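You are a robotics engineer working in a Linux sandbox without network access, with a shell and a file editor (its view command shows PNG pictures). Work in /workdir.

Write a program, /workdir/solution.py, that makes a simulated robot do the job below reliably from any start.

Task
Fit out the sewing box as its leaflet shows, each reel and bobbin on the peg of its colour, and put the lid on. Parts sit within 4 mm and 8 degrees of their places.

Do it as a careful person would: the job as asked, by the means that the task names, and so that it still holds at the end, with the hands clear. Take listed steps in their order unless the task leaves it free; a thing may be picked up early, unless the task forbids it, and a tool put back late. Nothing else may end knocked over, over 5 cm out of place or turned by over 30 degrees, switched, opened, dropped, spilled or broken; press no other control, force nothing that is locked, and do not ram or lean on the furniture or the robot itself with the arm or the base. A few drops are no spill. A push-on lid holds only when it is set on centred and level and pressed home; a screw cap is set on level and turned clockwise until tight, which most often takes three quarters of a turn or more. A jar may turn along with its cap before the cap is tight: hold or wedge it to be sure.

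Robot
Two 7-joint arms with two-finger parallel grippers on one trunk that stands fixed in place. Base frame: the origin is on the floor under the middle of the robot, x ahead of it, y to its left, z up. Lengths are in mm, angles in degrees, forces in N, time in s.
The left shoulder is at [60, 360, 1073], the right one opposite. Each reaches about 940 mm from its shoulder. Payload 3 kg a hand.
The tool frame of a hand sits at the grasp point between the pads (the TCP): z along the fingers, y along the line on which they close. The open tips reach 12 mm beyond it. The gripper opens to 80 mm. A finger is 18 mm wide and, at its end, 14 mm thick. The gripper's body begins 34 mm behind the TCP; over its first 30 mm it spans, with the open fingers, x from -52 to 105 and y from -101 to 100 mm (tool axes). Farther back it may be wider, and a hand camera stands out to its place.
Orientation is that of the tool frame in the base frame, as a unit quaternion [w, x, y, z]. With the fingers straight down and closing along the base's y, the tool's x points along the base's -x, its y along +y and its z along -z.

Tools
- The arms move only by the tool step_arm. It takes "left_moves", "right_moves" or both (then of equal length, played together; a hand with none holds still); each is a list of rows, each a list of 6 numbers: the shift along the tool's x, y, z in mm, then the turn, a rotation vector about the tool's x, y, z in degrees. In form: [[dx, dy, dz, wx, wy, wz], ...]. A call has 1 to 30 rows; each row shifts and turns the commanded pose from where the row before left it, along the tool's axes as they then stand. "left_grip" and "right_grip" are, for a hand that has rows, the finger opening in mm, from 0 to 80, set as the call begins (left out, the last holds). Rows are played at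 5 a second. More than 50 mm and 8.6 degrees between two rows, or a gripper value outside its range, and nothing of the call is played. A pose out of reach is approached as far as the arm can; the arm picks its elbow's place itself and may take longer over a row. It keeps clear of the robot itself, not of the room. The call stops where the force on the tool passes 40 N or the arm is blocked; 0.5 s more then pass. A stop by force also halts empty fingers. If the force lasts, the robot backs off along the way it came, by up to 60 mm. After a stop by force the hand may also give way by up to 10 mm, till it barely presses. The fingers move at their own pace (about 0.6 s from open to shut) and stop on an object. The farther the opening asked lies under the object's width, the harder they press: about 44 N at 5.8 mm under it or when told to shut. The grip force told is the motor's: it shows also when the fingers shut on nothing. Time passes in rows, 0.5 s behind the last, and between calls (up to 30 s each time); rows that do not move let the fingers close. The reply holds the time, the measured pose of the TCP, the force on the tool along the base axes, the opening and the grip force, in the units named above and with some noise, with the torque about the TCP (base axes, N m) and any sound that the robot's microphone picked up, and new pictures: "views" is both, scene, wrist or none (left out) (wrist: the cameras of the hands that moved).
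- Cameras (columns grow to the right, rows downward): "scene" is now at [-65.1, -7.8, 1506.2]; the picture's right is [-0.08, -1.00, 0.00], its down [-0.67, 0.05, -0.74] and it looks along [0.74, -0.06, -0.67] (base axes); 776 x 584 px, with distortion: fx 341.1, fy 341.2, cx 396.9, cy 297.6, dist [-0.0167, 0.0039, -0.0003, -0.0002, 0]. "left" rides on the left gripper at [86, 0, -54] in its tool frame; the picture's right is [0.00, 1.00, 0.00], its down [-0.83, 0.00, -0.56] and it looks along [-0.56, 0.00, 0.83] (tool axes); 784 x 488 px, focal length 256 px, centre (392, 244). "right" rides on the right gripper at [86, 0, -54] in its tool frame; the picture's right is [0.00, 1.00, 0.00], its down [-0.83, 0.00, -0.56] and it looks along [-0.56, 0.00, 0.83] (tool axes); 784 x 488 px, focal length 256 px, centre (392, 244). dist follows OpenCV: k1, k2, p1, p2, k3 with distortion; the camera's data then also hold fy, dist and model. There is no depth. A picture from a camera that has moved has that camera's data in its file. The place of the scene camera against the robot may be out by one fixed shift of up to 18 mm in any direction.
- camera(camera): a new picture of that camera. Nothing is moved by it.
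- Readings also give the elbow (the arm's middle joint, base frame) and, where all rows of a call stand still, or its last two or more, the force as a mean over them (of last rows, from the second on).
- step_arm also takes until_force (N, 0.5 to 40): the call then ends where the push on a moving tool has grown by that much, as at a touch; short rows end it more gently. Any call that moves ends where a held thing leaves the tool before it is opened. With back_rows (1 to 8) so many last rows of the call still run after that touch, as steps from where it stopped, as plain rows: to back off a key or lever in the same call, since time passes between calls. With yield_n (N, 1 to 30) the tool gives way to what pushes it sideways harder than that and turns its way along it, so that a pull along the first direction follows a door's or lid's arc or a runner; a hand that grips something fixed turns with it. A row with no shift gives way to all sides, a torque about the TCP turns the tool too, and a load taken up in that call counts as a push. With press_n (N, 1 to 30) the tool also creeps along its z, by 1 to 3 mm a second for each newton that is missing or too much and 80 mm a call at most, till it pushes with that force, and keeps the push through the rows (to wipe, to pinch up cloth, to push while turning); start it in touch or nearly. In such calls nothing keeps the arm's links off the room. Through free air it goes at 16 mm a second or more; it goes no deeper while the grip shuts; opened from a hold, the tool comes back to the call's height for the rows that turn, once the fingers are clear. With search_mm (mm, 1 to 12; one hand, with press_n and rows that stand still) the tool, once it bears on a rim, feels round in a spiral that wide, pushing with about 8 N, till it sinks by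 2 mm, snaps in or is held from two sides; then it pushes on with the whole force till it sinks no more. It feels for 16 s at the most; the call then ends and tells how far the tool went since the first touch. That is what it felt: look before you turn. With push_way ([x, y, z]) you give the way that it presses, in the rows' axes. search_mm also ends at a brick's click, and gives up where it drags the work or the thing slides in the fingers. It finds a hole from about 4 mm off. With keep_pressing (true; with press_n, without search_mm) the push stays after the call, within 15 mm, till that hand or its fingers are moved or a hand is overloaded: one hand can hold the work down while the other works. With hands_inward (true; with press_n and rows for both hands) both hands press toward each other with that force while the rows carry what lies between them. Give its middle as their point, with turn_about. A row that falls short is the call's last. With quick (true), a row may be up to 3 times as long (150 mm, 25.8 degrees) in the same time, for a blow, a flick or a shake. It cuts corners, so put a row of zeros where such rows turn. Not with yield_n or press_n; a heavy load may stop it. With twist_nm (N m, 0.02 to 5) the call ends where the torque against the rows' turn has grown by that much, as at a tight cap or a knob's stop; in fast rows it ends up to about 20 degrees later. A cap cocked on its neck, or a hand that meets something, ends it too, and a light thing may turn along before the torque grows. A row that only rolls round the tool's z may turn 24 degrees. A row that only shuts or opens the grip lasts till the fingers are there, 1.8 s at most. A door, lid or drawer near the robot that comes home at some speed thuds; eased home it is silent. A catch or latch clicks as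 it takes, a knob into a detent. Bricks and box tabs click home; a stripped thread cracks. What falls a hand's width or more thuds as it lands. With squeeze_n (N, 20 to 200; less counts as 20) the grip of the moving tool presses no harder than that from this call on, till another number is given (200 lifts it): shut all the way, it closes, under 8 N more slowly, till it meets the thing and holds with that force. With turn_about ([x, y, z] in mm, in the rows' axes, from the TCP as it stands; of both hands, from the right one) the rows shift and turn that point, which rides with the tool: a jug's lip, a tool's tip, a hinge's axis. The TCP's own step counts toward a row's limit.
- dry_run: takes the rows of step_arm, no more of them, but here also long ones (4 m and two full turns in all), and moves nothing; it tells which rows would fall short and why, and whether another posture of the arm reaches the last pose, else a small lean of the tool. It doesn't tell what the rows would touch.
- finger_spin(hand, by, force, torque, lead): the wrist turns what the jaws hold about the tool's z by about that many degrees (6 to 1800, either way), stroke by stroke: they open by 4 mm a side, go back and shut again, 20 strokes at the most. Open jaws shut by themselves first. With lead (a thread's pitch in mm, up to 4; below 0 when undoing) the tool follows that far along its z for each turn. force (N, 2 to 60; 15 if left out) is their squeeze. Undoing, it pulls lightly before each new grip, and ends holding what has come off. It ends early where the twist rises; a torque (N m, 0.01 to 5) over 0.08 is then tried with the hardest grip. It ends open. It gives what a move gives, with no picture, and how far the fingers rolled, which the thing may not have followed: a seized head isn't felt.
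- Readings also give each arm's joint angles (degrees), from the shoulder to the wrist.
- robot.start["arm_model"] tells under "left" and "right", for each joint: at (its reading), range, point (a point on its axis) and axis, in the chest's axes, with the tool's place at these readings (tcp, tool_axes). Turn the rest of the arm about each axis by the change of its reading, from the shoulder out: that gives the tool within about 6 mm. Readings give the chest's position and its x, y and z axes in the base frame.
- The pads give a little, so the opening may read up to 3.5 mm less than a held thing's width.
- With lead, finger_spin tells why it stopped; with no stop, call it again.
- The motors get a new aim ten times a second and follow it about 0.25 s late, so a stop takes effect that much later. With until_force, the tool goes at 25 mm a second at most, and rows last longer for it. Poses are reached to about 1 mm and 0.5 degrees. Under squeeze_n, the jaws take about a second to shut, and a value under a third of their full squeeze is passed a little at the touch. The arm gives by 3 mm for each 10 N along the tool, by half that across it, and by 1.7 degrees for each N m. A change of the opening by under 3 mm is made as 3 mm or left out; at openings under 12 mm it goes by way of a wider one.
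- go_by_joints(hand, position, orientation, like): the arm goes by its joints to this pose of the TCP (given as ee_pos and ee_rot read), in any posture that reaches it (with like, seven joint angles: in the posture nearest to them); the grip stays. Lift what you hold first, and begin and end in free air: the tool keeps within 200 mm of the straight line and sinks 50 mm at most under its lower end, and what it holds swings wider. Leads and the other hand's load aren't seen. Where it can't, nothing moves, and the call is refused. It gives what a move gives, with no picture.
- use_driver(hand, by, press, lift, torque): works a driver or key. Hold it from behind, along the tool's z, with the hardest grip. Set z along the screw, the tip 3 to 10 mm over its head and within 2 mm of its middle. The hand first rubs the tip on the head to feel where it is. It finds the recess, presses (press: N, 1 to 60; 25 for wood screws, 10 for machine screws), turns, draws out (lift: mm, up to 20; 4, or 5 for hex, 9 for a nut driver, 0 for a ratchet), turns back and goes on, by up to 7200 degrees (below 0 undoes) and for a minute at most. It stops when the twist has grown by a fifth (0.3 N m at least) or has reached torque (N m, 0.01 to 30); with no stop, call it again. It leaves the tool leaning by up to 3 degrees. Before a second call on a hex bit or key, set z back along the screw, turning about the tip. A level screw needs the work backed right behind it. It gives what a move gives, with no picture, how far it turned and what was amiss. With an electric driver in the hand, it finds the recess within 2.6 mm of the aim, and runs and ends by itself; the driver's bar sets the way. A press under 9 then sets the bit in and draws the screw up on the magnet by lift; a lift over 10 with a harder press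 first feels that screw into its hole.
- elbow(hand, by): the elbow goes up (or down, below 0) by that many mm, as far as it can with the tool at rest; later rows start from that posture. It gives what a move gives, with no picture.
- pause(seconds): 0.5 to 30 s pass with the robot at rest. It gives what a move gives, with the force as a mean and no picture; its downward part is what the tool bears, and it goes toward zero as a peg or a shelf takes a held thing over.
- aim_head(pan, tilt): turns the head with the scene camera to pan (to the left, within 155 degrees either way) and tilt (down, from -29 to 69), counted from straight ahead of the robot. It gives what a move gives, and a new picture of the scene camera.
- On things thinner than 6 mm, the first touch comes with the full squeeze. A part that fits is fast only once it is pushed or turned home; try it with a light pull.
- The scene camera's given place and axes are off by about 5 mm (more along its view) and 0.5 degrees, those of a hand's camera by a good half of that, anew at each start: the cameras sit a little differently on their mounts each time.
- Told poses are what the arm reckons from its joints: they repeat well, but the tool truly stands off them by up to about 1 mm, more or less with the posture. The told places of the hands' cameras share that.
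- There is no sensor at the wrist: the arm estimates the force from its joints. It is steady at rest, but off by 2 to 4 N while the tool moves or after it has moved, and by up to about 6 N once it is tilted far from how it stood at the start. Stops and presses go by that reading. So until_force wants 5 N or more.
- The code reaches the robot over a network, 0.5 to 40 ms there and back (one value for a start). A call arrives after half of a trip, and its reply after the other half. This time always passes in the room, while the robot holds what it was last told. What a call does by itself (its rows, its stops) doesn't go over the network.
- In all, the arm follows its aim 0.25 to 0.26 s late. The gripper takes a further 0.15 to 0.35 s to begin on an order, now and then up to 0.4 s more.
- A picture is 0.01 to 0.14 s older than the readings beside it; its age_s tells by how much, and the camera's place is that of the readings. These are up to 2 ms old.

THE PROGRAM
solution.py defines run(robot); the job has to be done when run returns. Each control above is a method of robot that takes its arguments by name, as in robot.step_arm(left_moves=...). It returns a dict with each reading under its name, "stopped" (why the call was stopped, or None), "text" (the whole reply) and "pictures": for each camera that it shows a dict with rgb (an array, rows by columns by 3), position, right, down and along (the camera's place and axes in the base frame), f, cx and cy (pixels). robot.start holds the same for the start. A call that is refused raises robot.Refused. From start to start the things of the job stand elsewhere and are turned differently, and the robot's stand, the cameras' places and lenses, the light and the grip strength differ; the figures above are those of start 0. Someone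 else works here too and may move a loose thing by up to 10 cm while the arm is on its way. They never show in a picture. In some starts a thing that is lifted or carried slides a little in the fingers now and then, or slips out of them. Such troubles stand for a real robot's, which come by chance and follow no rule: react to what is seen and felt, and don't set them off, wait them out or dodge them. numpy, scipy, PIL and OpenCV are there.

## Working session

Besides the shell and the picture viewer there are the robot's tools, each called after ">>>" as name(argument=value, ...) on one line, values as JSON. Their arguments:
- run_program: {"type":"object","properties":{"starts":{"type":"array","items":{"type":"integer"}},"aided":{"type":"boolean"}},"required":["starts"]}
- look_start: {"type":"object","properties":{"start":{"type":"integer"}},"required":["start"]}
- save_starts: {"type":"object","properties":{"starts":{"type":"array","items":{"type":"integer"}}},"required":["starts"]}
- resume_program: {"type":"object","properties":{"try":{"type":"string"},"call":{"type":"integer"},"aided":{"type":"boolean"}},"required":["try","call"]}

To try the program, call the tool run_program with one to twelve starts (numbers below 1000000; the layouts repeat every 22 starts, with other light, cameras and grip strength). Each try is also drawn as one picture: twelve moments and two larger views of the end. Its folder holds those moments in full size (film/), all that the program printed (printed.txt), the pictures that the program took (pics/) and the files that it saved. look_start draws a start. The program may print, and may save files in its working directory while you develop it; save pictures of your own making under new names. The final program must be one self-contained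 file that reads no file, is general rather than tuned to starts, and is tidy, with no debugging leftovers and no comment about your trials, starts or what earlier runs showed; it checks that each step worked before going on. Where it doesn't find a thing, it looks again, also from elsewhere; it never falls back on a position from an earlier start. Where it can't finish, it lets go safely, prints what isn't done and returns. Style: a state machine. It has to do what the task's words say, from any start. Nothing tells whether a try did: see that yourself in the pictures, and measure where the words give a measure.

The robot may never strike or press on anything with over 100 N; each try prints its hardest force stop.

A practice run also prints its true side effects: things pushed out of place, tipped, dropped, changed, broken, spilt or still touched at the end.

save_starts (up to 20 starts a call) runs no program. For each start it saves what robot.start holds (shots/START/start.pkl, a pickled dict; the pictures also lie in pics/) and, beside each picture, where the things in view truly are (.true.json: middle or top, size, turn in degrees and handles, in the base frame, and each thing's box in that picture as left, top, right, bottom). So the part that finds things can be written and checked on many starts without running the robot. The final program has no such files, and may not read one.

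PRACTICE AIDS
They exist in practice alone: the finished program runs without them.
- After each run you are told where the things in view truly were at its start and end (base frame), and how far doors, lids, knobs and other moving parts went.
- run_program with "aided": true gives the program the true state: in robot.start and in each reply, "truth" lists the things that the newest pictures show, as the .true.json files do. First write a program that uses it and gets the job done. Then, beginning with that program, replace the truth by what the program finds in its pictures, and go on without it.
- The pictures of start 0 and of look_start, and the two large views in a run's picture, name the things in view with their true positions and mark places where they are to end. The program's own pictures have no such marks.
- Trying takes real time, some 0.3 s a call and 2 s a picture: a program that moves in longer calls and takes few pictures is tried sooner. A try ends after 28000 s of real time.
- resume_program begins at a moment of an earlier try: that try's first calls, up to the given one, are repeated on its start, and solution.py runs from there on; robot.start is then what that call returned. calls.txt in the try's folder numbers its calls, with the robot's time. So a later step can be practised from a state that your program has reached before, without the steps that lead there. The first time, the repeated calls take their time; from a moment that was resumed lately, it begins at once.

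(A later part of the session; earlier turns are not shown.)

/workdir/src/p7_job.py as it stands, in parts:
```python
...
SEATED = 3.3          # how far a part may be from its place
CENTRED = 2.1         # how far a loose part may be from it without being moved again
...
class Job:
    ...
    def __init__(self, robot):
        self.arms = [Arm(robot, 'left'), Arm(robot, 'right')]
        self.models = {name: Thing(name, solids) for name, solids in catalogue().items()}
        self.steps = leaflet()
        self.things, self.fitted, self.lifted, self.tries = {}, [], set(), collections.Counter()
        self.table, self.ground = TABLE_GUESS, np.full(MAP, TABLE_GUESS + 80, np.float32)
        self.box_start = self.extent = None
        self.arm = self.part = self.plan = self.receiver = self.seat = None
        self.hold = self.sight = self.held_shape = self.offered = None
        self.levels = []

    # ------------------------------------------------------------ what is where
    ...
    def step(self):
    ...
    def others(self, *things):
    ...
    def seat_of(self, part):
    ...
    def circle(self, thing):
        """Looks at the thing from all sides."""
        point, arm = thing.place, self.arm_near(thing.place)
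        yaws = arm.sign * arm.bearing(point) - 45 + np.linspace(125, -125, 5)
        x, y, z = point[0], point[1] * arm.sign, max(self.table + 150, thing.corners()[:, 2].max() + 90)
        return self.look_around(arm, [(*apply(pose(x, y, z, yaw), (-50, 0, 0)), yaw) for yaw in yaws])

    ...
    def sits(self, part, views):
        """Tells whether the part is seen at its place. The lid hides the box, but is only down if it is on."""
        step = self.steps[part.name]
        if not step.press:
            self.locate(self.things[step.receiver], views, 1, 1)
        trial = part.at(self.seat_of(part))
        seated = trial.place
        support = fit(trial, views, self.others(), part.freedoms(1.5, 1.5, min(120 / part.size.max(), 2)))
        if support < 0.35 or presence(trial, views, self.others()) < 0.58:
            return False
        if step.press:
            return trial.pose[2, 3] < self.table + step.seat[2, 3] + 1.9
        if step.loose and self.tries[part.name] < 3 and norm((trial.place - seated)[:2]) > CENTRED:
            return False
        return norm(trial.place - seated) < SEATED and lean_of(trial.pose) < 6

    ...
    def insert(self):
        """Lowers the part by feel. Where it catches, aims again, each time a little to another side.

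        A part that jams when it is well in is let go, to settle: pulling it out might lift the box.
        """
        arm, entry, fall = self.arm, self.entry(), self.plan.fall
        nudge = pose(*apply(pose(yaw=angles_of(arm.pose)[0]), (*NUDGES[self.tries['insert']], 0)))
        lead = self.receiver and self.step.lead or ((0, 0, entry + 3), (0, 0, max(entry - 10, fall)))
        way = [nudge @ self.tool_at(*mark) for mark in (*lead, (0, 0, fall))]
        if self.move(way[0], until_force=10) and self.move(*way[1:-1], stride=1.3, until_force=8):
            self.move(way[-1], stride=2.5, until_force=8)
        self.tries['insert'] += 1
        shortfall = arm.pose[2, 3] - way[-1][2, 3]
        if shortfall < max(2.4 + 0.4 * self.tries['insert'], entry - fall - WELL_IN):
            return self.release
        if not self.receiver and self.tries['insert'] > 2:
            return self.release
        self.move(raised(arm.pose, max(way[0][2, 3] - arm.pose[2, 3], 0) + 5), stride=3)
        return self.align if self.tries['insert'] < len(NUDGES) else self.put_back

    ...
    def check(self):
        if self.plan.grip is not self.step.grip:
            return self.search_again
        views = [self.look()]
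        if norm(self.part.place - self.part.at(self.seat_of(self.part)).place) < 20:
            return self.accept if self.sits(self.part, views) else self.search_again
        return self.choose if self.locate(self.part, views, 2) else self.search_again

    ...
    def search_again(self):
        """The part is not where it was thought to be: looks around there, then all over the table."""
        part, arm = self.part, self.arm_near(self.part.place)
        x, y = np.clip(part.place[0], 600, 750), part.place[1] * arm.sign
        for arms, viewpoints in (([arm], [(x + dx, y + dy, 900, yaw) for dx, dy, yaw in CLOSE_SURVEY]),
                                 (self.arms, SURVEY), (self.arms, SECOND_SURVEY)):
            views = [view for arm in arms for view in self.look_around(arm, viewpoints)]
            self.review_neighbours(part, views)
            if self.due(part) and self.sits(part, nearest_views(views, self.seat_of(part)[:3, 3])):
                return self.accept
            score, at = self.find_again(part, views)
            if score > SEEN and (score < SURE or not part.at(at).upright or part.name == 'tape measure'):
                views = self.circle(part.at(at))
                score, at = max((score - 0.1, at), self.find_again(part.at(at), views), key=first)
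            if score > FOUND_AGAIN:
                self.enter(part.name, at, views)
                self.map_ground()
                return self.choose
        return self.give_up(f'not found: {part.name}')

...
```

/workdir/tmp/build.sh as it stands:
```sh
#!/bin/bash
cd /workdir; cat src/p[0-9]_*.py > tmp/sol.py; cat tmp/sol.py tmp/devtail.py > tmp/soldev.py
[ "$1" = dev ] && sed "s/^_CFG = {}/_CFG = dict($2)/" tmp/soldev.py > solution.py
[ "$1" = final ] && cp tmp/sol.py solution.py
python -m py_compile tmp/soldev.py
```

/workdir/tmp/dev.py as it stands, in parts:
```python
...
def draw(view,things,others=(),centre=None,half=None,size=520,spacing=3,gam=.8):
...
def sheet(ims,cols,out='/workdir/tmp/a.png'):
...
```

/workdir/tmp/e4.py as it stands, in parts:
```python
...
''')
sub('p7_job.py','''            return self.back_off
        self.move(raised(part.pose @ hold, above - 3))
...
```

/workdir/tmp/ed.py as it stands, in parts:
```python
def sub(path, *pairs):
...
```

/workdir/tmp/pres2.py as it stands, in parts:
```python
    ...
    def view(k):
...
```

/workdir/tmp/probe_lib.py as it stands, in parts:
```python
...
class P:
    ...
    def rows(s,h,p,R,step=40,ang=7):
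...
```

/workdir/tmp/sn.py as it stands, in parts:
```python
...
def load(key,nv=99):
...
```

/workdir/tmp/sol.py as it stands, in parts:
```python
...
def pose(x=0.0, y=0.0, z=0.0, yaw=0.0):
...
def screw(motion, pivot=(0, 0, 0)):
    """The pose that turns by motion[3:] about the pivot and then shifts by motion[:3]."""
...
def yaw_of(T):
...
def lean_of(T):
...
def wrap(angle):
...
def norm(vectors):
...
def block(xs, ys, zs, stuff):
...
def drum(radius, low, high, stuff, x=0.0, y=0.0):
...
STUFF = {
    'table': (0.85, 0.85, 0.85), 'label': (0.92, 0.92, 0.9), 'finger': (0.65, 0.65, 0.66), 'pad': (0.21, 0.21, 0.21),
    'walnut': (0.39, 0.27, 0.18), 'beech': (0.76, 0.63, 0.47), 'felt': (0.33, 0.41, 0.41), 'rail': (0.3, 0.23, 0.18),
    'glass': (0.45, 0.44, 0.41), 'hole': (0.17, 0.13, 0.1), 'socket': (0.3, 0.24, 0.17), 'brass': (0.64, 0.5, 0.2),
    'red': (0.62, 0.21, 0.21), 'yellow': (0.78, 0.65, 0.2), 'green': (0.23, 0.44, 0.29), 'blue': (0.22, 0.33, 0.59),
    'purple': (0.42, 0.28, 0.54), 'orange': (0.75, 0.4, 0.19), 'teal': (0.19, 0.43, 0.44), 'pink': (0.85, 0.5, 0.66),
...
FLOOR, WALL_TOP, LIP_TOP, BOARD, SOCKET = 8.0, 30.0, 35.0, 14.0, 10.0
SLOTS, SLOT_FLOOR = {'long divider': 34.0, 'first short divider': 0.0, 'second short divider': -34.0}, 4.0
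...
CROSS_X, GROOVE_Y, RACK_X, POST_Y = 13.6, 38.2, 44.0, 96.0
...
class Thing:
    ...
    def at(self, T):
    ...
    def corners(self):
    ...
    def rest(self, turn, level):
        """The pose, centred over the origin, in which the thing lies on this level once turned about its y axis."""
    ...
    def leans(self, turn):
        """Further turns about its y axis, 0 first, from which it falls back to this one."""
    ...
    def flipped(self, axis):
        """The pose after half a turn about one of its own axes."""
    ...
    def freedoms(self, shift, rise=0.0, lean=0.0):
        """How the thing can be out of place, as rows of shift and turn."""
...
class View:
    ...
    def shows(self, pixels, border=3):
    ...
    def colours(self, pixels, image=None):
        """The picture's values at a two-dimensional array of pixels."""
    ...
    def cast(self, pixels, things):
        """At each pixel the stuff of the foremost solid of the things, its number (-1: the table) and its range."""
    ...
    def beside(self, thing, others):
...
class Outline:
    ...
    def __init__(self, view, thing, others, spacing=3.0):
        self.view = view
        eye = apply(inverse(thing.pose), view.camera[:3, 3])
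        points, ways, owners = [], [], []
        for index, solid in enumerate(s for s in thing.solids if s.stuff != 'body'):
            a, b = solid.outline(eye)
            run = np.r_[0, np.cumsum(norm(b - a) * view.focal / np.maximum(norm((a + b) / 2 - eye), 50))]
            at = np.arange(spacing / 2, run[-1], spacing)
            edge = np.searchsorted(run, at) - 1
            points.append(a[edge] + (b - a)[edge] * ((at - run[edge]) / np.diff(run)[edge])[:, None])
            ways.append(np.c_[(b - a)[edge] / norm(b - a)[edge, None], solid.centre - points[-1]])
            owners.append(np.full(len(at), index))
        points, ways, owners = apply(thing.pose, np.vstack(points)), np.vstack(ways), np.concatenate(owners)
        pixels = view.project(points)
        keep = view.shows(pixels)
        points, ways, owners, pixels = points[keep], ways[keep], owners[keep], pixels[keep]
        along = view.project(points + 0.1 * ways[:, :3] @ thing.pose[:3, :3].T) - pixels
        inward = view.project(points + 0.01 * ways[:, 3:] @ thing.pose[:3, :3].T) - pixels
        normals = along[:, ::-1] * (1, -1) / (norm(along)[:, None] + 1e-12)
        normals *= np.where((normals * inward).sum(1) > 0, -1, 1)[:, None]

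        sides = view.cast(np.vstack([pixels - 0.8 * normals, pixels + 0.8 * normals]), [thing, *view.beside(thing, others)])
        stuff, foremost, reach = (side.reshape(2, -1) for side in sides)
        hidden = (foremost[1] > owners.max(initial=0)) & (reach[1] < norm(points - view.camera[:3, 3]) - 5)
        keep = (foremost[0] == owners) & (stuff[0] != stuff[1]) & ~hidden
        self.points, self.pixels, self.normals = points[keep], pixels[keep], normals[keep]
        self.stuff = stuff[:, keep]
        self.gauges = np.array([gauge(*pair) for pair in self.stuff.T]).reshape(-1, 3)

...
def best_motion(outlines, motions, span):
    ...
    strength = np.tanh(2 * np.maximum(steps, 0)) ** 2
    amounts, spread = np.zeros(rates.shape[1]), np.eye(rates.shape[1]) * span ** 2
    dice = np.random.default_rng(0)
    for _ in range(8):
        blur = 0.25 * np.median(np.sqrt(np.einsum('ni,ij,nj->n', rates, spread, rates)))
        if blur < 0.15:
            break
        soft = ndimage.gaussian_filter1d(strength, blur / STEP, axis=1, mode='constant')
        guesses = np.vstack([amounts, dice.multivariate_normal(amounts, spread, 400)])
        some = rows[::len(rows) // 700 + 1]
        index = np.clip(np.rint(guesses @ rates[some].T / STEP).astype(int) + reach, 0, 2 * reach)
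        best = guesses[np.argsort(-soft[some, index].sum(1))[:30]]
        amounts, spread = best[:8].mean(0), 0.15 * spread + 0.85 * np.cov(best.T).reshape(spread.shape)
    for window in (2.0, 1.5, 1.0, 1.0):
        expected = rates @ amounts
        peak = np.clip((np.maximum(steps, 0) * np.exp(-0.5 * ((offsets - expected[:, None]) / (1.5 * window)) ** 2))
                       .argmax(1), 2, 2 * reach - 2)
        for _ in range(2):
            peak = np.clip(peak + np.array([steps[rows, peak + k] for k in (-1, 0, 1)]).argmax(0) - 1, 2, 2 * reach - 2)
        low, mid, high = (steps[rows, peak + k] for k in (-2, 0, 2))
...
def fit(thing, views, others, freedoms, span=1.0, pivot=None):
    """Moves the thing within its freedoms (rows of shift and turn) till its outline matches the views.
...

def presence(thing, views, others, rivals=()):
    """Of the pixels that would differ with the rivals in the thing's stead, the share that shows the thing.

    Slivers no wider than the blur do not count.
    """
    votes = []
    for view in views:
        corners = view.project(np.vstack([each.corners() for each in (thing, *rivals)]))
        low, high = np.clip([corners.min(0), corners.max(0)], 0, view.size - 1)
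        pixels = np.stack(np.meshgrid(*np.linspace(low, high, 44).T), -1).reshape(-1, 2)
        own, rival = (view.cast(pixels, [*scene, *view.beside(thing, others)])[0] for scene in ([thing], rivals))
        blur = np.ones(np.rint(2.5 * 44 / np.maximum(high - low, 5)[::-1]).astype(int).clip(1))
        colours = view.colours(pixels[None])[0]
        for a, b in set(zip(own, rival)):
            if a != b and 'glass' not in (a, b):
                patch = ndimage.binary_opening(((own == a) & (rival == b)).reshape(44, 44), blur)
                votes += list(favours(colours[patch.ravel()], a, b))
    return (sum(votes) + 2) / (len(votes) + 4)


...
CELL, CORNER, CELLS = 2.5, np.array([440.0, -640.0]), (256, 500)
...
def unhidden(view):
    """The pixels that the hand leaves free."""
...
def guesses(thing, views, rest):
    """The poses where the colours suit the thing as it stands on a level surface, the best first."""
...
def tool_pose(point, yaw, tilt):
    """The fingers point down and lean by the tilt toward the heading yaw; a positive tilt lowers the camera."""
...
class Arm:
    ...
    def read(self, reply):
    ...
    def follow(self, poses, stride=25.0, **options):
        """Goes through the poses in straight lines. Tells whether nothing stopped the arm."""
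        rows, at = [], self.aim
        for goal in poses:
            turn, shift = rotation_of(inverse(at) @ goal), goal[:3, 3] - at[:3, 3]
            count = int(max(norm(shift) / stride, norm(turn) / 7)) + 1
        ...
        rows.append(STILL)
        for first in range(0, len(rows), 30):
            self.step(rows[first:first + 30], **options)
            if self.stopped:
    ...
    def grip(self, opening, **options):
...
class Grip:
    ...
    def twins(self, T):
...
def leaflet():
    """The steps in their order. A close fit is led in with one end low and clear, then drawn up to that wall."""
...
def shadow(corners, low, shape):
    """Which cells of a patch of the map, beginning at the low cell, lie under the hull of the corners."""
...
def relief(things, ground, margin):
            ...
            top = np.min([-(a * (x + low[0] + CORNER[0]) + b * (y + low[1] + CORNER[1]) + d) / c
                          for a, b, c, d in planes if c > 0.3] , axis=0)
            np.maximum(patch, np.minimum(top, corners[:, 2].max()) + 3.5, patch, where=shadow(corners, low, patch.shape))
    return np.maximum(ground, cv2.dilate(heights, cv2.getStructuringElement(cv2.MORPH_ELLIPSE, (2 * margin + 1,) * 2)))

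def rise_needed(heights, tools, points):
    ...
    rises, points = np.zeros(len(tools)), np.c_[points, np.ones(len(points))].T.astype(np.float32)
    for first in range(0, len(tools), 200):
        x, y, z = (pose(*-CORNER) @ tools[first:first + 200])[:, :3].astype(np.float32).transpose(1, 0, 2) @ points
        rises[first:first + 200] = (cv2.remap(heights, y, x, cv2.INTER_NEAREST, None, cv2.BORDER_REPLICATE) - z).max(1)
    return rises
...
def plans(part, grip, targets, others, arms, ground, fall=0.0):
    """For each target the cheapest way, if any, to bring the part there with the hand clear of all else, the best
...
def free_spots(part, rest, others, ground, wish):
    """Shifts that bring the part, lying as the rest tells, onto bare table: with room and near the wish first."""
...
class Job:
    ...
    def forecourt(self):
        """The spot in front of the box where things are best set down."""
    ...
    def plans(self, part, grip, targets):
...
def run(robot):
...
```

```bash
cd /workdir/tmp && export OMP_NUM_THREADS=1 OPENBLAS_NUM_THREADS=1; cat > n2.py <<'E'
from rp import *
S,V=pickle.load(open('n1.pkl','rb'))
n='second short divider';ims=[]
for key,ks in (((269,'choose'),(265,267,269)),((282,'choose'),(278,280,282)),((269,'choose'),(271,273)),((282,'choose'),(284,286))):
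    T=S[key];t=T[n];O=[x for k,x in T.items() if k!=n];vs=[V[k] for k in ks]
    a=t.at(t.pose.copy());b=t.at(t.flipped(2))
    sa=fit(a,vs,O,t.freedoms(1,1));sb=fit(b,vs,O,t.freedoms(1,1))
    print(ks,round(yaw_of(a.pose)),'%.2f %.2f'%(sa,sb),'pres flipped %.2f'%presence(b,vs,O,[a]),[round(presence(b,[v],O,[a]),2) for v in vs])
    ims+=[draw(v,[a],O,size=300) for v in vs]
sheet(ims,5)
T=S[(303,'check')];t=T[n];O=[x for k,x in T.items() if k!=n];seat=T['box'].pose@leaflet()[n].seat
for fr,span in ((t.freedoms(1.5,1.5,1.4),1),(t.freedoms(2,4,5),1),(t.freedoms(2,4,5),1.5)):
    a=t.at(seat.copy());print(fit(a,[V[304]],O,fr,span),a.place-t.at(seat).place,lean_of(a.pose),presence(a,[V[304]],O))
E
python n2.py
```

```text
(265, 267, 269) -124 0.81 0.85 pres flipped 0.36 [0.5, np.float64(0.2), np.float64(0.47)]
(278, 280, 282) 56 0.76 0.75 pres flipped 0.50 [0.5, np.float64(0.53), np.float64(0.47)]
(271, 273) -125 0.71 0.67 pres flipped 0.50 [0.5, 0.5]
(284, 286) 55 0.89 0.89 pres flipped 0.50 [0.5, 0.5]
0.7941176470588235 [-0.   -0.23  0.19] 0.07161198663084936 0.9978094194961665
0.9583333333333334 [ 0.   -0.36  2.73] 1.4464766033602499 0.9979123173277662
0.9583333333333334 [ 0.   -0.38  2.87] 1.3955358213291835 0.997907949790795
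```

View /workdir/tmp/a.png

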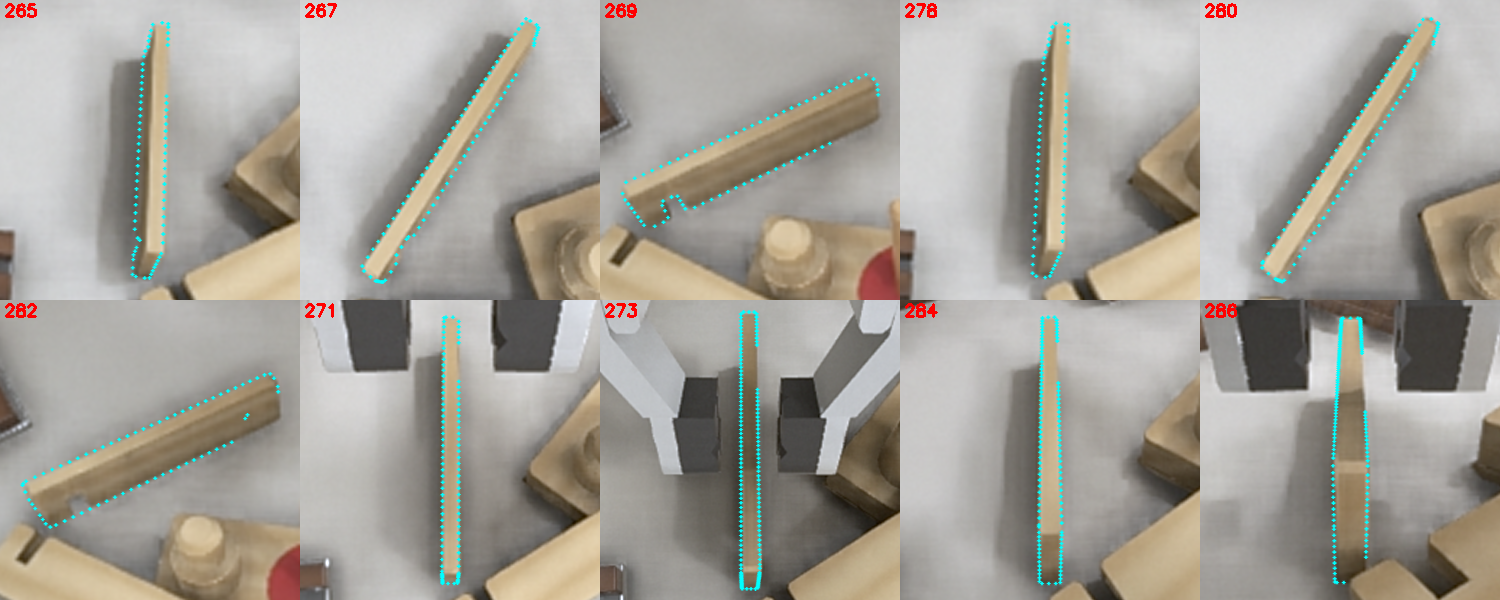

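```bash
cd /workdir/tmp && export OMP_NUM_THREADS=1 OPENBLAS_NUM_THREADS=1; python - <<'E'
from ed import sub
sub('p7_job.py',
'max(self.table + 150, thing.corners()[:, 2].max() + 90)','max(self.table + 110, thing.corners()[:, 2].max() + 85)',
"or part.name == 'tape measure'):\n                views = self.circle","or part.name in (*SLOTS, 'tape measure')):\n                views = self.circle",
'''        trial = part.at(self.seat_of(part))
        seated = trial.place
        support = fit(trial, views, self.others(), part.freedoms(1.5, 1.5, min(120 / part.size.max(), 2)))
        if support''','''        seated, near, far = (part.at(self.seat_of(part)) for _ in range(3))
        freedoms = seated.freedoms(1.5, 1.5, min(120 / part.size.max(), 2))
        support, trial = fit(near, views, self.others(), freedoms), near
        if len(views) > 1:
            support, trial = max((support, near), (fit(far, views, self.others(), 3 * freedoms) - 0.08, far), key=first)
        if support''',
"norm((trial.place - seated)[:2]) > CENTRED","norm((trial.place - seated.place)[:2]) > CENTRED",
"norm(trial.place - seated) < SEATED","norm(trial.place - seated.place) < SEATED",
'''        shortfall = arm.pose[2, 3] - way[-1][2, 3]
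''','''        shortfall = arm.pose[2, 3] - way[-1][2, 3]
        self.jammed = shortfall > 3
''',
"        if self.plan.grip is not self.step.grip:\n            return self.search_again\n        views","        if self.jammed or self.plan.grip is not self.step.grip:\n            return self.search_again\n        views",
"        self.levels = []\n","        self.levels, self.jammed = [], False\n")
E
cat > n3.py <<'E'
from rp import *
import inspect
S,V=pickle.load(open('n1.pkl','rb'))
n='second short divider'
src=inspect.getsource(soldev._presence)
for N in (44,64,90):
  exec(src.replace('44',str(N)).replace('def presence','def pres'),soldev.__dict__)
  for key,ks in (((269,'choose'),(265,267,269)),((282,'choose'),(278,280,282))):
    T=S[key];t=T[n];O=[x for k,x in T.items() if k!=n];vs=[V[k] for k in ks]
    a=t.at(t.pose.copy());b=t.at(t.flipped(2));c=t.at(t.flipped(2))
    fit(b,vs,O,t.freedoms(1,1));t0=time.time()
    print(N,ks,round(yaw_of(a.pose)),'pres flipped %.2f'%soldev.pres(b,vs,O,[a]),[round(float(soldev.pres(b,[v],O,[a])),2) for v in vs],'unfitted %.2f'%soldev.pres(c,vs,O,[a]),[round(float(soldev.pres(c,[v],O,[a])),2) for v in vs],round(time.time()-t0,2))
E
python n3.py
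```

```text
44 (265, 267, 269) -124 pres flipped 0.36 [0.5, 0.2, 0.47] unfitted 0.40 [0.5, 0.33, 0.45] 0.07
44 (278, 280, 282) 56 pres flipped 0.48 [0.5, 0.5, 0.47] unfitted 0.48 [0.5, 0.5, 0.47] 0.07
64 (265, 267, 269) -124 pres flipped 0.39 [0.5, 0.38, 0.41] unfitted 0.37 [0.5, 0.5, 0.33] 0.1
64 (278, 280, 282) 56 pres flipped 0.61 [0.5, 0.57, 0.61] unfitted 0.60 [0.5, 0.57, 0.6] 0.1
90 (265, 267, 269) -124 pres flipped 0.39 [0.5, 0.5, 0.39] unfitted 0.41 [0.5, 0.5, 0.41] 0.18
90 (278, 280, 282) 56 pres flipped 0.58 [0.5, 0.5, 0.58] unfitted 0.58 [0.5, 0.5, 0.58] 0.18
```

```bash
cd /workdir/src && awk 'length>120{print FILENAME":"FNR": "length": "$0}' p*.py; python -m pyflakes ../tmp/sol.py 2>&1 | head; cd ../tmp; ./build.sh; python - <<'E'
import ast,re
s=open('sol.py').read();t=ast.parse(s)
names=set()
for n in ast.walk(t):
    if isinstance(n,(ast.FunctionDef,ast.ClassDef)): names.add(n.name)
    if isinstance(n,ast.Name) and isinstance(n.ctx,ast.Store): names.add(n.id)
    if isinstance(n,ast.Attribute) and isinstance(n.ctx,ast.Store): names.add(n.attr)
    if isinstance(n,ast.arg): names.add(n.arg)
print([n for n in names if len(re.findall(r'\b'+n+r'\b',s))<2])
for f in ast.walk(t):
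    if isinstance(f,ast.FunctionDef):
        st={n.id for n in ast.walk(f) if isinstance(n,ast.Name) and isinstance(n.ctx,ast.Store)}|{a.arg for a in f.args.args}
        ld={n.id for n in ast.walk(f) if isinstance(n,ast.Name) and isinstance(n.ctx,ast.Load)}
        top={n.name for n in t.body if isinstance(n,(ast.FunctionDef,ast.ClassDef))}
        if st-ld-{'_','self'}: print('unused',f.name,st-ld-{'_','self'})
        if st&top: print('shadow',f.name,st&top)
E
```

```text
p2_models.py:53: 125:     solids = [block((-18.8, 18.8), (-111.8, 111.8), (1, BOARD), 'beech'), drum(8.5, BOARD, BOARD + 0.1, 'socket', y=-POST_Y),
p3_vision.py:92: 124:         sides = view.cast(np.vstack([pixels - 0.8 * normals, pixels + 0.8 * normals]), [thing, *view.beside(thing, others)])
p4_finding.py:106: 121:     core = np.array([solid.centre + 0.5 * (corner - solid.centre) for solid in thing.solids for corner in solid.corners])
p4_finding.py:157: 126:         weight = np.maximum(facing - 0.3, 0) * (view.colours(pixels, unhidden(view)).min(1) == 255) * view.shows(pixels[:, 1])
p4_finding.py:210: 123:         accounted |= (ndimage.maximum_filter(known == stuff, 3).repeat(2, 0).repeat(2, 1) & (abs(wrap(hue - own_hue)) < 20)
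p5_arm.py:45: 121:         self.offers = [pose(620, 0, 1000, -57 * self.sign) @ screw([0, 0, 0, 0, 90, 0]) @ pose(yaw=s) for s in (90, -90)]
p6_planning.py:145: 121:             np.maximum(patch, np.minimum(top, corners[:, 2].max()) + 3.5, patch, where=shadow(corners, low, patch.shape))
p7_job.py:96: 126:         return next(plans(part, step.grip, [step.grip.twins(self.seat_of(part))], others, arms, self.ground, step.fall), None)
p7_job.py:103: 125:         ways = np.array([pose(yaw=spin) @ part.rest(turn + lean, self.table) for lean in part.leans(turn) for spin in spins])
p7_job.py:118: 121:             for plan in itertools.islice(plans(part, grip, [part.pose[None]], self.others(part), [arm], self.ground), 1):
p7_job.py:346: 122:         moved, sight = max(((presence(shape.at(tool @ sight[1]), [view], self.others(), [shape.at(tool @ before)]), sight)
p7_job.py:400: 121:         hooks = np.array([tool_pose((-45, 0, LIP_TOP + 5), yaw, tilt) for yaw in (0, 180) for tilt in range(-20, 21, 5)])
python3.13: No module named pyflakes
['__len__']
shadow best_motion {'guesses'}
shadow rise_needed {'first'}
shadow __init__ {'run'}
shadow follow {'first'}
shadow table_targets {'turned'}
```

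```bash
cd /workdir/tmp && python - <<'E'
from ed import sub
sub('p2_models.py',
"""    solids = [block((-18.8, 18.8), (-111.8, 111.8), (1, BOARD), 'beech'), drum(8.5, BOARD, BOARD + 0.1, 'socket', y=-POST_Y),
""","""    solids = [block((-18.8, 18.8), (-111.8, 111.8), (1, BOARD), 'beech'),
              drum(8.5, BOARD, BOARD + 0.1, 'socket', y=-POST_Y),
""")
sub('p3_vision.py',
"""        sides = view.cast(np.vstack([pixels - 0.8 * normals, pixels + 0.8 * normals]), [thing, *view.beside(thing, others)])
""","""        scene = [thing, *view.beside(thing, others)]
        sides = view.cast(np.vstack([pixels - 0.8 * normals, pixels + 0.8 * normals]), scene)
""",
"""            run = np.r_[0, np.cumsum(norm(b - a) * view.focal / np.maximum(norm((a + b) / 2 - eye), 50))]
            at = np.arange(spacing / 2, run[-1], spacing)
            edge = np.searchsorted(run, at) - 1
            points.append(a[edge] + (b - a)[edge] * ((at - run[edge]) / np.diff(run)[edge])[:, None])
""","""            ends = np.r_[0, np.cumsum(norm(b - a) * view.focal / np.maximum(norm((a + b) / 2 - eye), 50))]
            at = np.arange(spacing / 2, ends[-1], spacing)
            edge = np.searchsorted(ends, at) - 1
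            points.append(a[edge] + (b - a)[edge] * ((at - ends[edge]) / np.diff(ends)[edge])[:, None])
""",
"guesses = np.vstack([amounts, dice","cloud = np.vstack([amounts, dice","np.rint(guesses @ rates","np.rint(cloud @ rates","best = guesses[np","best = cloud[np")
sub('p4_finding.py',
"core = np.array([solid.centre + 0.5 * (corner - solid.centre) for solid in thing.solids for corner in solid.corners])",
"core = np.vstack([(solid.centre + solid.corners) / 2 for solid in thing.solids])",
"""        weight = np.maximum(facing - 0.3, 0) * (view.colours(pixels, unhidden(view)).min(1) == 255) * view.shows(pixels[:, 1])
""","""        in_sight = (view.colours(pixels, unhidden(view)).min(1) == 255) & view.shows(pixels[:, 1])
        weight = np.maximum(facing - 0.3, 0) * in_sight
""",
"""        accounted |= (ndimage.maximum_filter(known == stuff, 3).repeat(2, 0).repeat(2, 1) & (abs(wrap(hue - own_hue)) < 20)
                      & (saturation < 1.6 * own_saturation) & (light < 1.8 * sum(STUFF[stuff])))
""","""        expected = ndimage.maximum_filter(known == stuff, 3).repeat(2, 0).repeat(2, 1)
        accounted |= (expected & (abs(wrap(hue - own_hue)) < 20) & (saturation < 1.6 * own_saturation)
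                      & (light < 1.8 * sum(STUFF[stuff])))
""")
sub('p5_arm.py',
"""        self.offers = [pose(620, 0, 1000, -57 * self.sign) @ screw([0, 0, 0, 0, 90, 0]) @ pose(yaw=s) for s in (90, -90)]
""","""        level = pose(620, 0, 1000, -57 * self.sign) @ screw([0, 0, 0, 0, 90, 0])
        self.offers = [level @ pose(yaw=roll) for roll in (90, -90)]
""",
"""        for first in range(0, len(rows), 30):
            self.step(rows[first:first + 30], **options)""","""        for k in range(0, len(rows), 30):
            self.step(rows[k:k + 30], **options)""")
sub('p6_planning.py',
"""if c > 0.3] , axis=0)
            np.maximum(patch, np.minimum(top, corners[:, 2].max()) + 3.5, patch, where=shadow(corners, low, patch.shape))
""","""if c > 0.3], axis=0)
            top = np.minimum(top, corners[:, 2].max()) + 3.5
            np.maximum(patch, top, patch, where=shadow(corners, low, patch.shape))
""",
"""    for first in range(0, len(tools), 200):
        x, y, z = (pose(*-CORNER) @ tools[first:first + 200])[:, :3].astype(np.float32).transpose(1, 0, 2) @ points
        rises[first:first + 200] =""","""    for k in range(0, len(tools), 200):
        x, y, z = (pose(*-CORNER) @ tools[k:k + 200])[:, :3].astype(np.float32).transpose(1, 0, 2) @ points
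        rises[k:k + 200] =""")
sub('p7_job.py',
"""        return next(plans(part, step.grip, [step.grip.twins(self.seat_of(part))], others, arms, self.ground, step.fall), None)
""","""        target = step.grip.twins(self.seat_of(part))
        return next(plans(part, step.grip, [target], others, arms, self.ground, step.fall), None)
""",
"""        ways = np.array([pose(yaw=spin) @ part.rest(turn + lean, self.table) for lean in part.leans(turn) for spin in spins])
        targets = []
        for turned in (pose(yaw=yaw) @ ways for yaw in (range(0, 360, 45) if len(spins) == 1 else (0,))):
            spots = free_spots(part, turned[0], self.others(part) + [drawn], self.ground, self.forecourt())
            targets += [spot @ turned for spot in itertools.islice(spots, 4)]
""","""        ways = np.array([pose(yaw=spin) @ part.rest(turn + lean, self.table)
                         for lean in part.leans(turn) for spin in spins])
        targets = []
        for headed in (pose(yaw=yaw) @ ways for yaw in (range(0, 360, 45) if len(spins) == 1 else (0,))):
            spots = free_spots(part, headed[0], self.others(part) + [drawn], self.ground, self.forecourt())
            targets += [spot @ headed for spot in itertools.islice(spots, 4)]
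""",
"""            for plan in itertools.islice(plans(part, grip, [part.pose[None]], self.others(part), [arm], self.ground), 1):
""","""            plan = next(plans(part, grip, [part.pose[None]], self.others(part), [arm], self.ground), None)
            if plan:
""",
"""        moved, sight = max(((presence(shape.at(tool @ sight[1]), [view], self.others(), [shape.at(tool @ before)]), sight)
                            for sight in sights if sight[0] > least), key=first, default=(0, None))
""","""        rival = shape.at(tool @ before)
        moved, sight = max(((presence(shape.at(tool @ sight[1]), [view], self.others(), [rival]), sight)
                            for sight in sights if sight[0] > least), key=first, default=(0, None))
""",
"""        hooks = np.array([tool_pose((-45, 0, LIP_TOP + 5), yaw, tilt) for yaw in (0, 180) for tilt in range(-20, 21, 5)])
""","""        hooks = np.array([tool_pose((-45, 0, LIP_TOP + 5), yaw, tilt)
                          for yaw in (0, 180) for tilt in range(-20, 21, 5)])
""")
E
./build.sh dev; awk 'length>120' sol.py; python plansim.py 3; python det2.py 3
```

```text
3 5 PULL39 ld:l6/5/5@45 rr:r7/30/30^5 yr:r5/25/25^3 RELAY p:r7/-35/-35^17 bt:r6/-25/-25^16 l:l1/5/5
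3 14 [] [] {}
```

>>> run_program(starts=[66,67,68,69], aided=true)

```text
start 66: the program ran to its end; ended at 1024 s after 536 calls; force stops 0; side effects: none; picture: runs/026_start66/film.png
truly, at the start (base frame, mm): long divider middle [701.0, 200.0, 755.0], turned -87.0 degrees; short divider middle [633.0, 196.0, 755.0], turned -87.0 degrees; short divider middle [667.0, 198.0, 755.0], turned -87.0 degrees; peg rack middle [640.0, -37.0, 773.0], turned -89.0 degrees; cotton reel middle [835.0, -348.0, 758.0], turned 84.0 degrees; plastic bobbin middle [597.0, -234.0, 746.0], turned 128.0 degrees; cotton reel middle [698.0, -186.0, 758.0], turned 100.0 degrees; plastic bobbin middle [638.0, -382.0, 746.0], turned 62.0 degrees; cotton reel middle [717.0, -343.0, 758.0], turned 64.0 degrees; plastic bobbin middle [621.0, -188.0, 746.0], turned 79.0 degrees; cotton reel middle [688.0, -283.0, 758.0], turned 83.0 degrees; plastic bobbin middle [632.0, -330.0, 746.0], turned 64.0 degrees; brass thimble middle [811.0, -287.0, 751.0], turned 53.0 degrees; needle case middle [776.0, -358.0, 768.0], turned 65.0 degrees; felt pincushion middle [899.0, -289.0, 758.0], turned -93.0 degrees; round tape measure middle [762.0, -202.0, 750.0], turned -78.0 degrees
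truly, at the end (base frame, mm): long divider middle [778.0, -10.0, 759.0], turned -90.0 degrees; short divider middle [745.0, -49.0, 759.0], turned 0.0 degrees; short divider middle [745.0, 28.0, 759.0], turned 0.0 degrees; peg rack middle [809.0, -9.0, 781.0], turned -90.0 degrees; cotton reel middle [810.0, 55.0, 780.0], turned 94.0 degrees; plastic bobbin middle [809.0, 55.0, 804.0], turned 158.0 degrees; cotton reel middle [810.0, 23.0, 780.0], turned 79.0 degrees; plastic bobbin middle [809.0, 23.0, 804.0], turned -168.0 degrees; cotton reel middle [810.0, -41.0, 780.0], turned 74.0 degrees; plastic bobbin middle [809.0, -41.0, 804.0], turned 88.0 degrees; cotton reel middle [810.0, -73.0, 780.0], turned 105.0 degrees; plastic bobbin middle [809.0, -73.0, 804.0], turned 83.0 degrees; brass thimble middle [809.0, 88.0, 787.0], turned 73.0 degrees; needle case middle [809.0, -105.0, 780.0], turned 85.0 degrees; felt pincushion middle [738.0, 68.0, 766.0], turned -113.0 degrees; round tape measure middle [738.0, -10.0, 758.0], turned -90.0 degrees

start 67: the program ran to its end; ended at 1593 s after 864 calls; force stops 0; side effects: none; picture: runs/026_start67/film.png
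truly, at the start (base frame, mm): long divider middle [711.0, 246.0, 755.0], turned -87.0 degrees; short divider middle [643.0, 243.0, 755.0], turned -87.0 degrees; short divider middle [677.0, 245.0, 755.0], turned -87.0 degrees; peg rack middle [665.0, -30.0, 773.0], turned -94.0 degrees; cotton reel middle [720.0, -288.0, 758.0], turned 113.0 degrees; plastic bobbin middle [589.0, -206.0, 746.0], turned 82.0 degrees; cotton reel middle [603.0, -99.0, 758.0], turned 61.0 degrees; plastic bobbin middle [628.0, -365.0, 746.0], turned 64.0 degrees; cotton reel middle [733.0, -380.0, 758.0], turned 117.0 degrees; plastic bobbin middle [572.0, -168.0, 746.0], turned 91.0 degrees; cotton reel middle [671.0, -252.0, 758.0], turned 100.0 degrees; plastic bobbin middle [650.0, -300.0, 746.0], turned 124.0 degrees; brass thimble middle [768.0, -323.0, 751.0], turned 114.0 degrees; needle case middle [804.0, -330.0, 768.0], turned 89.0 degrees; felt pincushion middle [922.0, -319.0, 758.0], turned -121.0 degrees; round tape measure middle [765.0, -221.0, 750.0], turned -105.0 degrees
truly, at the end (base frame, mm): long divider middle [709.0, -194.0, 759.0], turned -103.0 degrees; short divider middle [668.0, -224.0, 759.0], turned -13.0 degrees; short divider middle [686.0, -148.0, 759.0], turned -13.0 degrees; peg rack middle [740.0, -202.0, 781.0], turned -104.0 degrees; cotton reel middle [755.0, -140.0, 780.0], turned 101.0 degrees; plastic bobbin middle [755.0, -140.0, 804.0], turned 101.0 degrees; cotton reel middle [748.0, -171.0, 780.0], turned 58.0 degrees; plastic bobbin middle [747.0, -171.0, 804.0], turned 179.0 degrees; cotton reel middle [732.0, -233.0, 780.0], turned 119.0 degrees; plastic bobbin middle [732.0, -233.0, 804.0], turned 66.0 degrees; cotton reel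 middle [724.0, -264.0, 780.0], turned 106.0 degrees; plastic bobbin middle [724.0, -264.0, 804.0], turned 129.0 degrees; brass thimble middle [762.0, -108.0, 787.0], turned 148.0 degrees; needle case middle [717.0, -296.0, 780.0], turned 94.0 degrees; felt pincushion middle [687.0, -109.0, 766.0], turned -164.0 degrees; round tape measure middle [670.0, -183.0, 758.0], turned -102.0 degrees
Stopped, the lid would not go in. Not done: lid.

start 68: the program ran to its end; ended at 903 s after 471 calls; force stops 0; side effects: none; picture: runs/026_start68/film.png
truly, at the start (base frame, mm): long divider middle [711.0, 285.0, 755.0], turned -94.0 degrees; short divider middle [643.0, 290.0, 755.0], turned -94.0 degrees; short divider middle [677.0, 288.0, 755.0], turned -94.0 degrees; peg rack middle [637.0, 86.0, 773.0], turned -80.0 degrees; cotton reel middle [838.0, -277.0, 758.0], turned 85.0 degrees; plastic bobbin middle [667.0, -231.0, 746.0], turned 86.0 degrees; cotton reel middle [667.0, -165.0, 758.0], turned 89.0 degrees; plastic bobbin middle [657.0, -336.0, 746.0], turned 68.0 degrees; cotton reel middle [730.0, -394.0, 758.0], turned 61.0 degrees; plastic bobbin middle [689.0, -111.0, 746.0], turned 100.0 degrees; cotton reel middle [721.0, -242.0, 758.0], turned 110.0 degrees; plastic bobbin middle [597.0, -219.0, 746.0], turned 107.0 degrees; brass thimble middle [672.0, -295.0, 751.0], turned 109.0 degrees; needle case middle [787.0, -357.0, 768.0], turned 124.0 degrees; felt pincushion middle [846.0, -340.0, 758.0], turned -95.0 degrees; round tape measure middle [791.0, -179.0, 750.0], turned -85.0 degrees
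truly, at the end (base frame, mm): long divider middle [777.0, -9.0, 759.0], turned 91.0 degrees; short divider middle [745.0, -48.0, 759.0], turned 1.0 degrees; short divider middle [744.0, 29.0, 759.0], turned 1.0 degrees; peg rack middle [807.0, -8.0, 781.0], turned -89.0 degrees; cotton reel middle [807.0, 55.0, 780.0], turned 106.0 degrees; plastic bobbin middle [806.0, 56.0, 804.0], turned 61.0 degrees; cotton reel middle [806.0, 23.0, 780.0], turned 111.0 degrees; plastic bobbin middle [807.0, 24.0, 804.0], turned -152.0 degrees; cotton reel middle [808.0, -39.0, 780.0], turned 83.0 degrees; plastic bobbin middle [808.0, -40.0, 804.0], turned 161.0 degrees; cotton reel middle [809.0, -71.0, 780.0], turned 120.0 degrees; plastic bobbin middle [809.0, -72.0, 804.0], turned 118.0 degrees; brass thimble middle [806.0, 89.0, 787.0], turned 60.0 degrees; needle case middle [809.0, -104.0, 780.0], turned 145.0 degrees; felt pincushion middle [735.0, 69.0, 766.0], turned -43.0 degrees; round tape measure middle [737.0, -9.0, 758.0], turned -87.0 degrees

start 69: the program ran to its end; ended at 874 s after 467 calls; force stops 0; side effects: none; picture: runs/026_start69/film.png
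truly, at the start (base frame, mm): long divider middle [672.0, 271.0, 755.0], turned -95.0 degrees; short divider middle [605.0, 277.0, 755.0], turned -95.0 degrees; short divider middle [639.0, 274.0, 755.0], turned -95.0 degrees; peg rack middle [661.0, 13.0, 773.0], turned -86.0 degrees; cotton reel middle [718.0, -293.0, 758.0], turned 62.0 degrees; plastic bobbin middle [596.0, -109.0, 746.0], turned 53.0 degrees; cotton reel middle [833.0, -253.0, 758.0], turned 91.0 degrees; plastic bobbin middle [616.0, -240.0, 746.0], turned 68.0 degrees; cotton reel middle [731.0, -368.0, 758.0], turned 95.0 degrees; plastic bobbin middle [639.0, -133.0, 746.0], turned 97.0 degrees; cotton reel middle [684.0, -219.0, 758.0], turned 114.0 degrees; plastic bobbin middle [647.0, -294.0, 746.0], turned 119.0 degrees; brass thimble middle [766.0, -270.0, 751.0], turned 79.0 degrees; needle case middle [792.0, -323.0, 768.0], turned 88.0 degrees; felt pincushion middle [915.0, -300.0, 758.0], turned -74.0 degrees; round tape measure middle [784.0, -188.0, 750.0], turned -107.0 degrees
truly, at the end (base frame, mm): long divider middle [780.0, -10.0, 759.0], turned -90.0 degrees; short divider middle [748.0, -48.0, 759.0], turned 0.0 degrees; short divider middle [747.0, 29.0, 759.0], turned 1.0 degrees; peg rack middle [812.0, -9.0, 781.0], turned -90.0 degrees; cotton reel middle [813.0, 55.0, 780.0], turned 61.0 degrees; plastic bobbin middle [813.0, 55.0, 804.0], turned 93.0 degrees; cotton reel middle [813.0, 23.0, 780.0], turned 120.0 degrees; plastic bobbin middle [813.0, 23.0, 804.0], turned 68.0 degrees; cotton reel middle [813.0, -41.0, 780.0], turned 115.0 degrees; plastic bobbin middle [813.0, -41.0, 804.0], turned 87.0 degrees; cotton reel middle [813.0, -73.0, 780.0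], turned 124.0 degrees; plastic bobbin middle [813.0, -73.0, 804.0], turned 138.0 degrees; brass thimble middle [812.0, 87.0, 787.0], turned 99.0 degrees; needle case middle [813.0, -105.0, 780.0], turned 108.0 degrees; felt pincushion middle [741.0, 68.0, 766.0], turned -104.0 degrees; round tape measure middle [740.0, -8.0, 758.0], turned -88.0 degrees
```

```bash
cd /workdir/tmp && ./sm.sh 026 30; grep -n "STATE.*lid" ../runs/026_start67/log.txt | head -3
```

```text
== 026_start66 END 18 {'draw': 2, 'thimble': 2, 'pincushion': 2} lid:  0.84 at [764.3 -10.06 771.05] box:  0.41 at [763.65 -9.82 739.9 ]
reinsert long divider ;reinsert long divider ;long divider SLIDE [-0. -1.91 -4. -4.03 -0.26 0.05] 0.73 > 0.84;reinsert long divider ;make_way thimble ;search_again pincushion ;make_way pincushion ;drag pincushion ;search_again pincushion ;
== 026_start67 END 17 {'draw': 2, 'thimble': 2, 'lid': 15} lid:  0.18 at [769.25 -5.43 773.86] box:  0.07 at [771.85 -8.86 740.6 ]
make_way thimble ;lid SLIDE [0.48 -2.59 -5.7 -2.16 -0.93 -0.92] 0.60 > 0.36;put_back lid ;lid SLIDE [-0.62 -3.61 -7.62 -2.59 -0.2 0.15] 0.36 > 0.45;lid #470 l 7 t883 [864.2, 285.0, 834.8]  stopped in row 5 (left hand);back_off lid ;search_again lid ;put_back lid ;put_back lid ;put_back lid ;lid #567 l 20 t1057 [854.1, 262.8, 876.6]  stopped in row 4 (left hand);back_off lid ;search_again lid ;put_back lid ;put_back lid ;put_back lid ;put_back lid ;put_back lid ;put_back lid ;put_back lid ;put_back lid ;reinsert lid ;reinsert lid ;reinsert lid ;reinsert lid ;put_back lid ;search_again lid ;lid FAILED lid the lid would not go in;
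== 026_start68 END 18 {'draw': 2, 'red bobbin': 2} lid:  0.94 at [763.38 -8.69 770.66] box:  0.59 at [764.15 -9.02 740.5 ]
red bobbin #227 l 20 t459 [704.9, -160.8, 804.9]  stopped in row 6 (left hand);back_off red bobbin ;search_again red bobbin ;
== 026_start69 END 18 {'thimble': 2} lid:  0.80 at [766.46 -8.77 770.77] box:  0.52 at [766.72 -7.33 742.11]
search_again rack ;make_way thimble ;
822:STATE approach lid
833:STATE descend lid
835:STATE grasp lid
```

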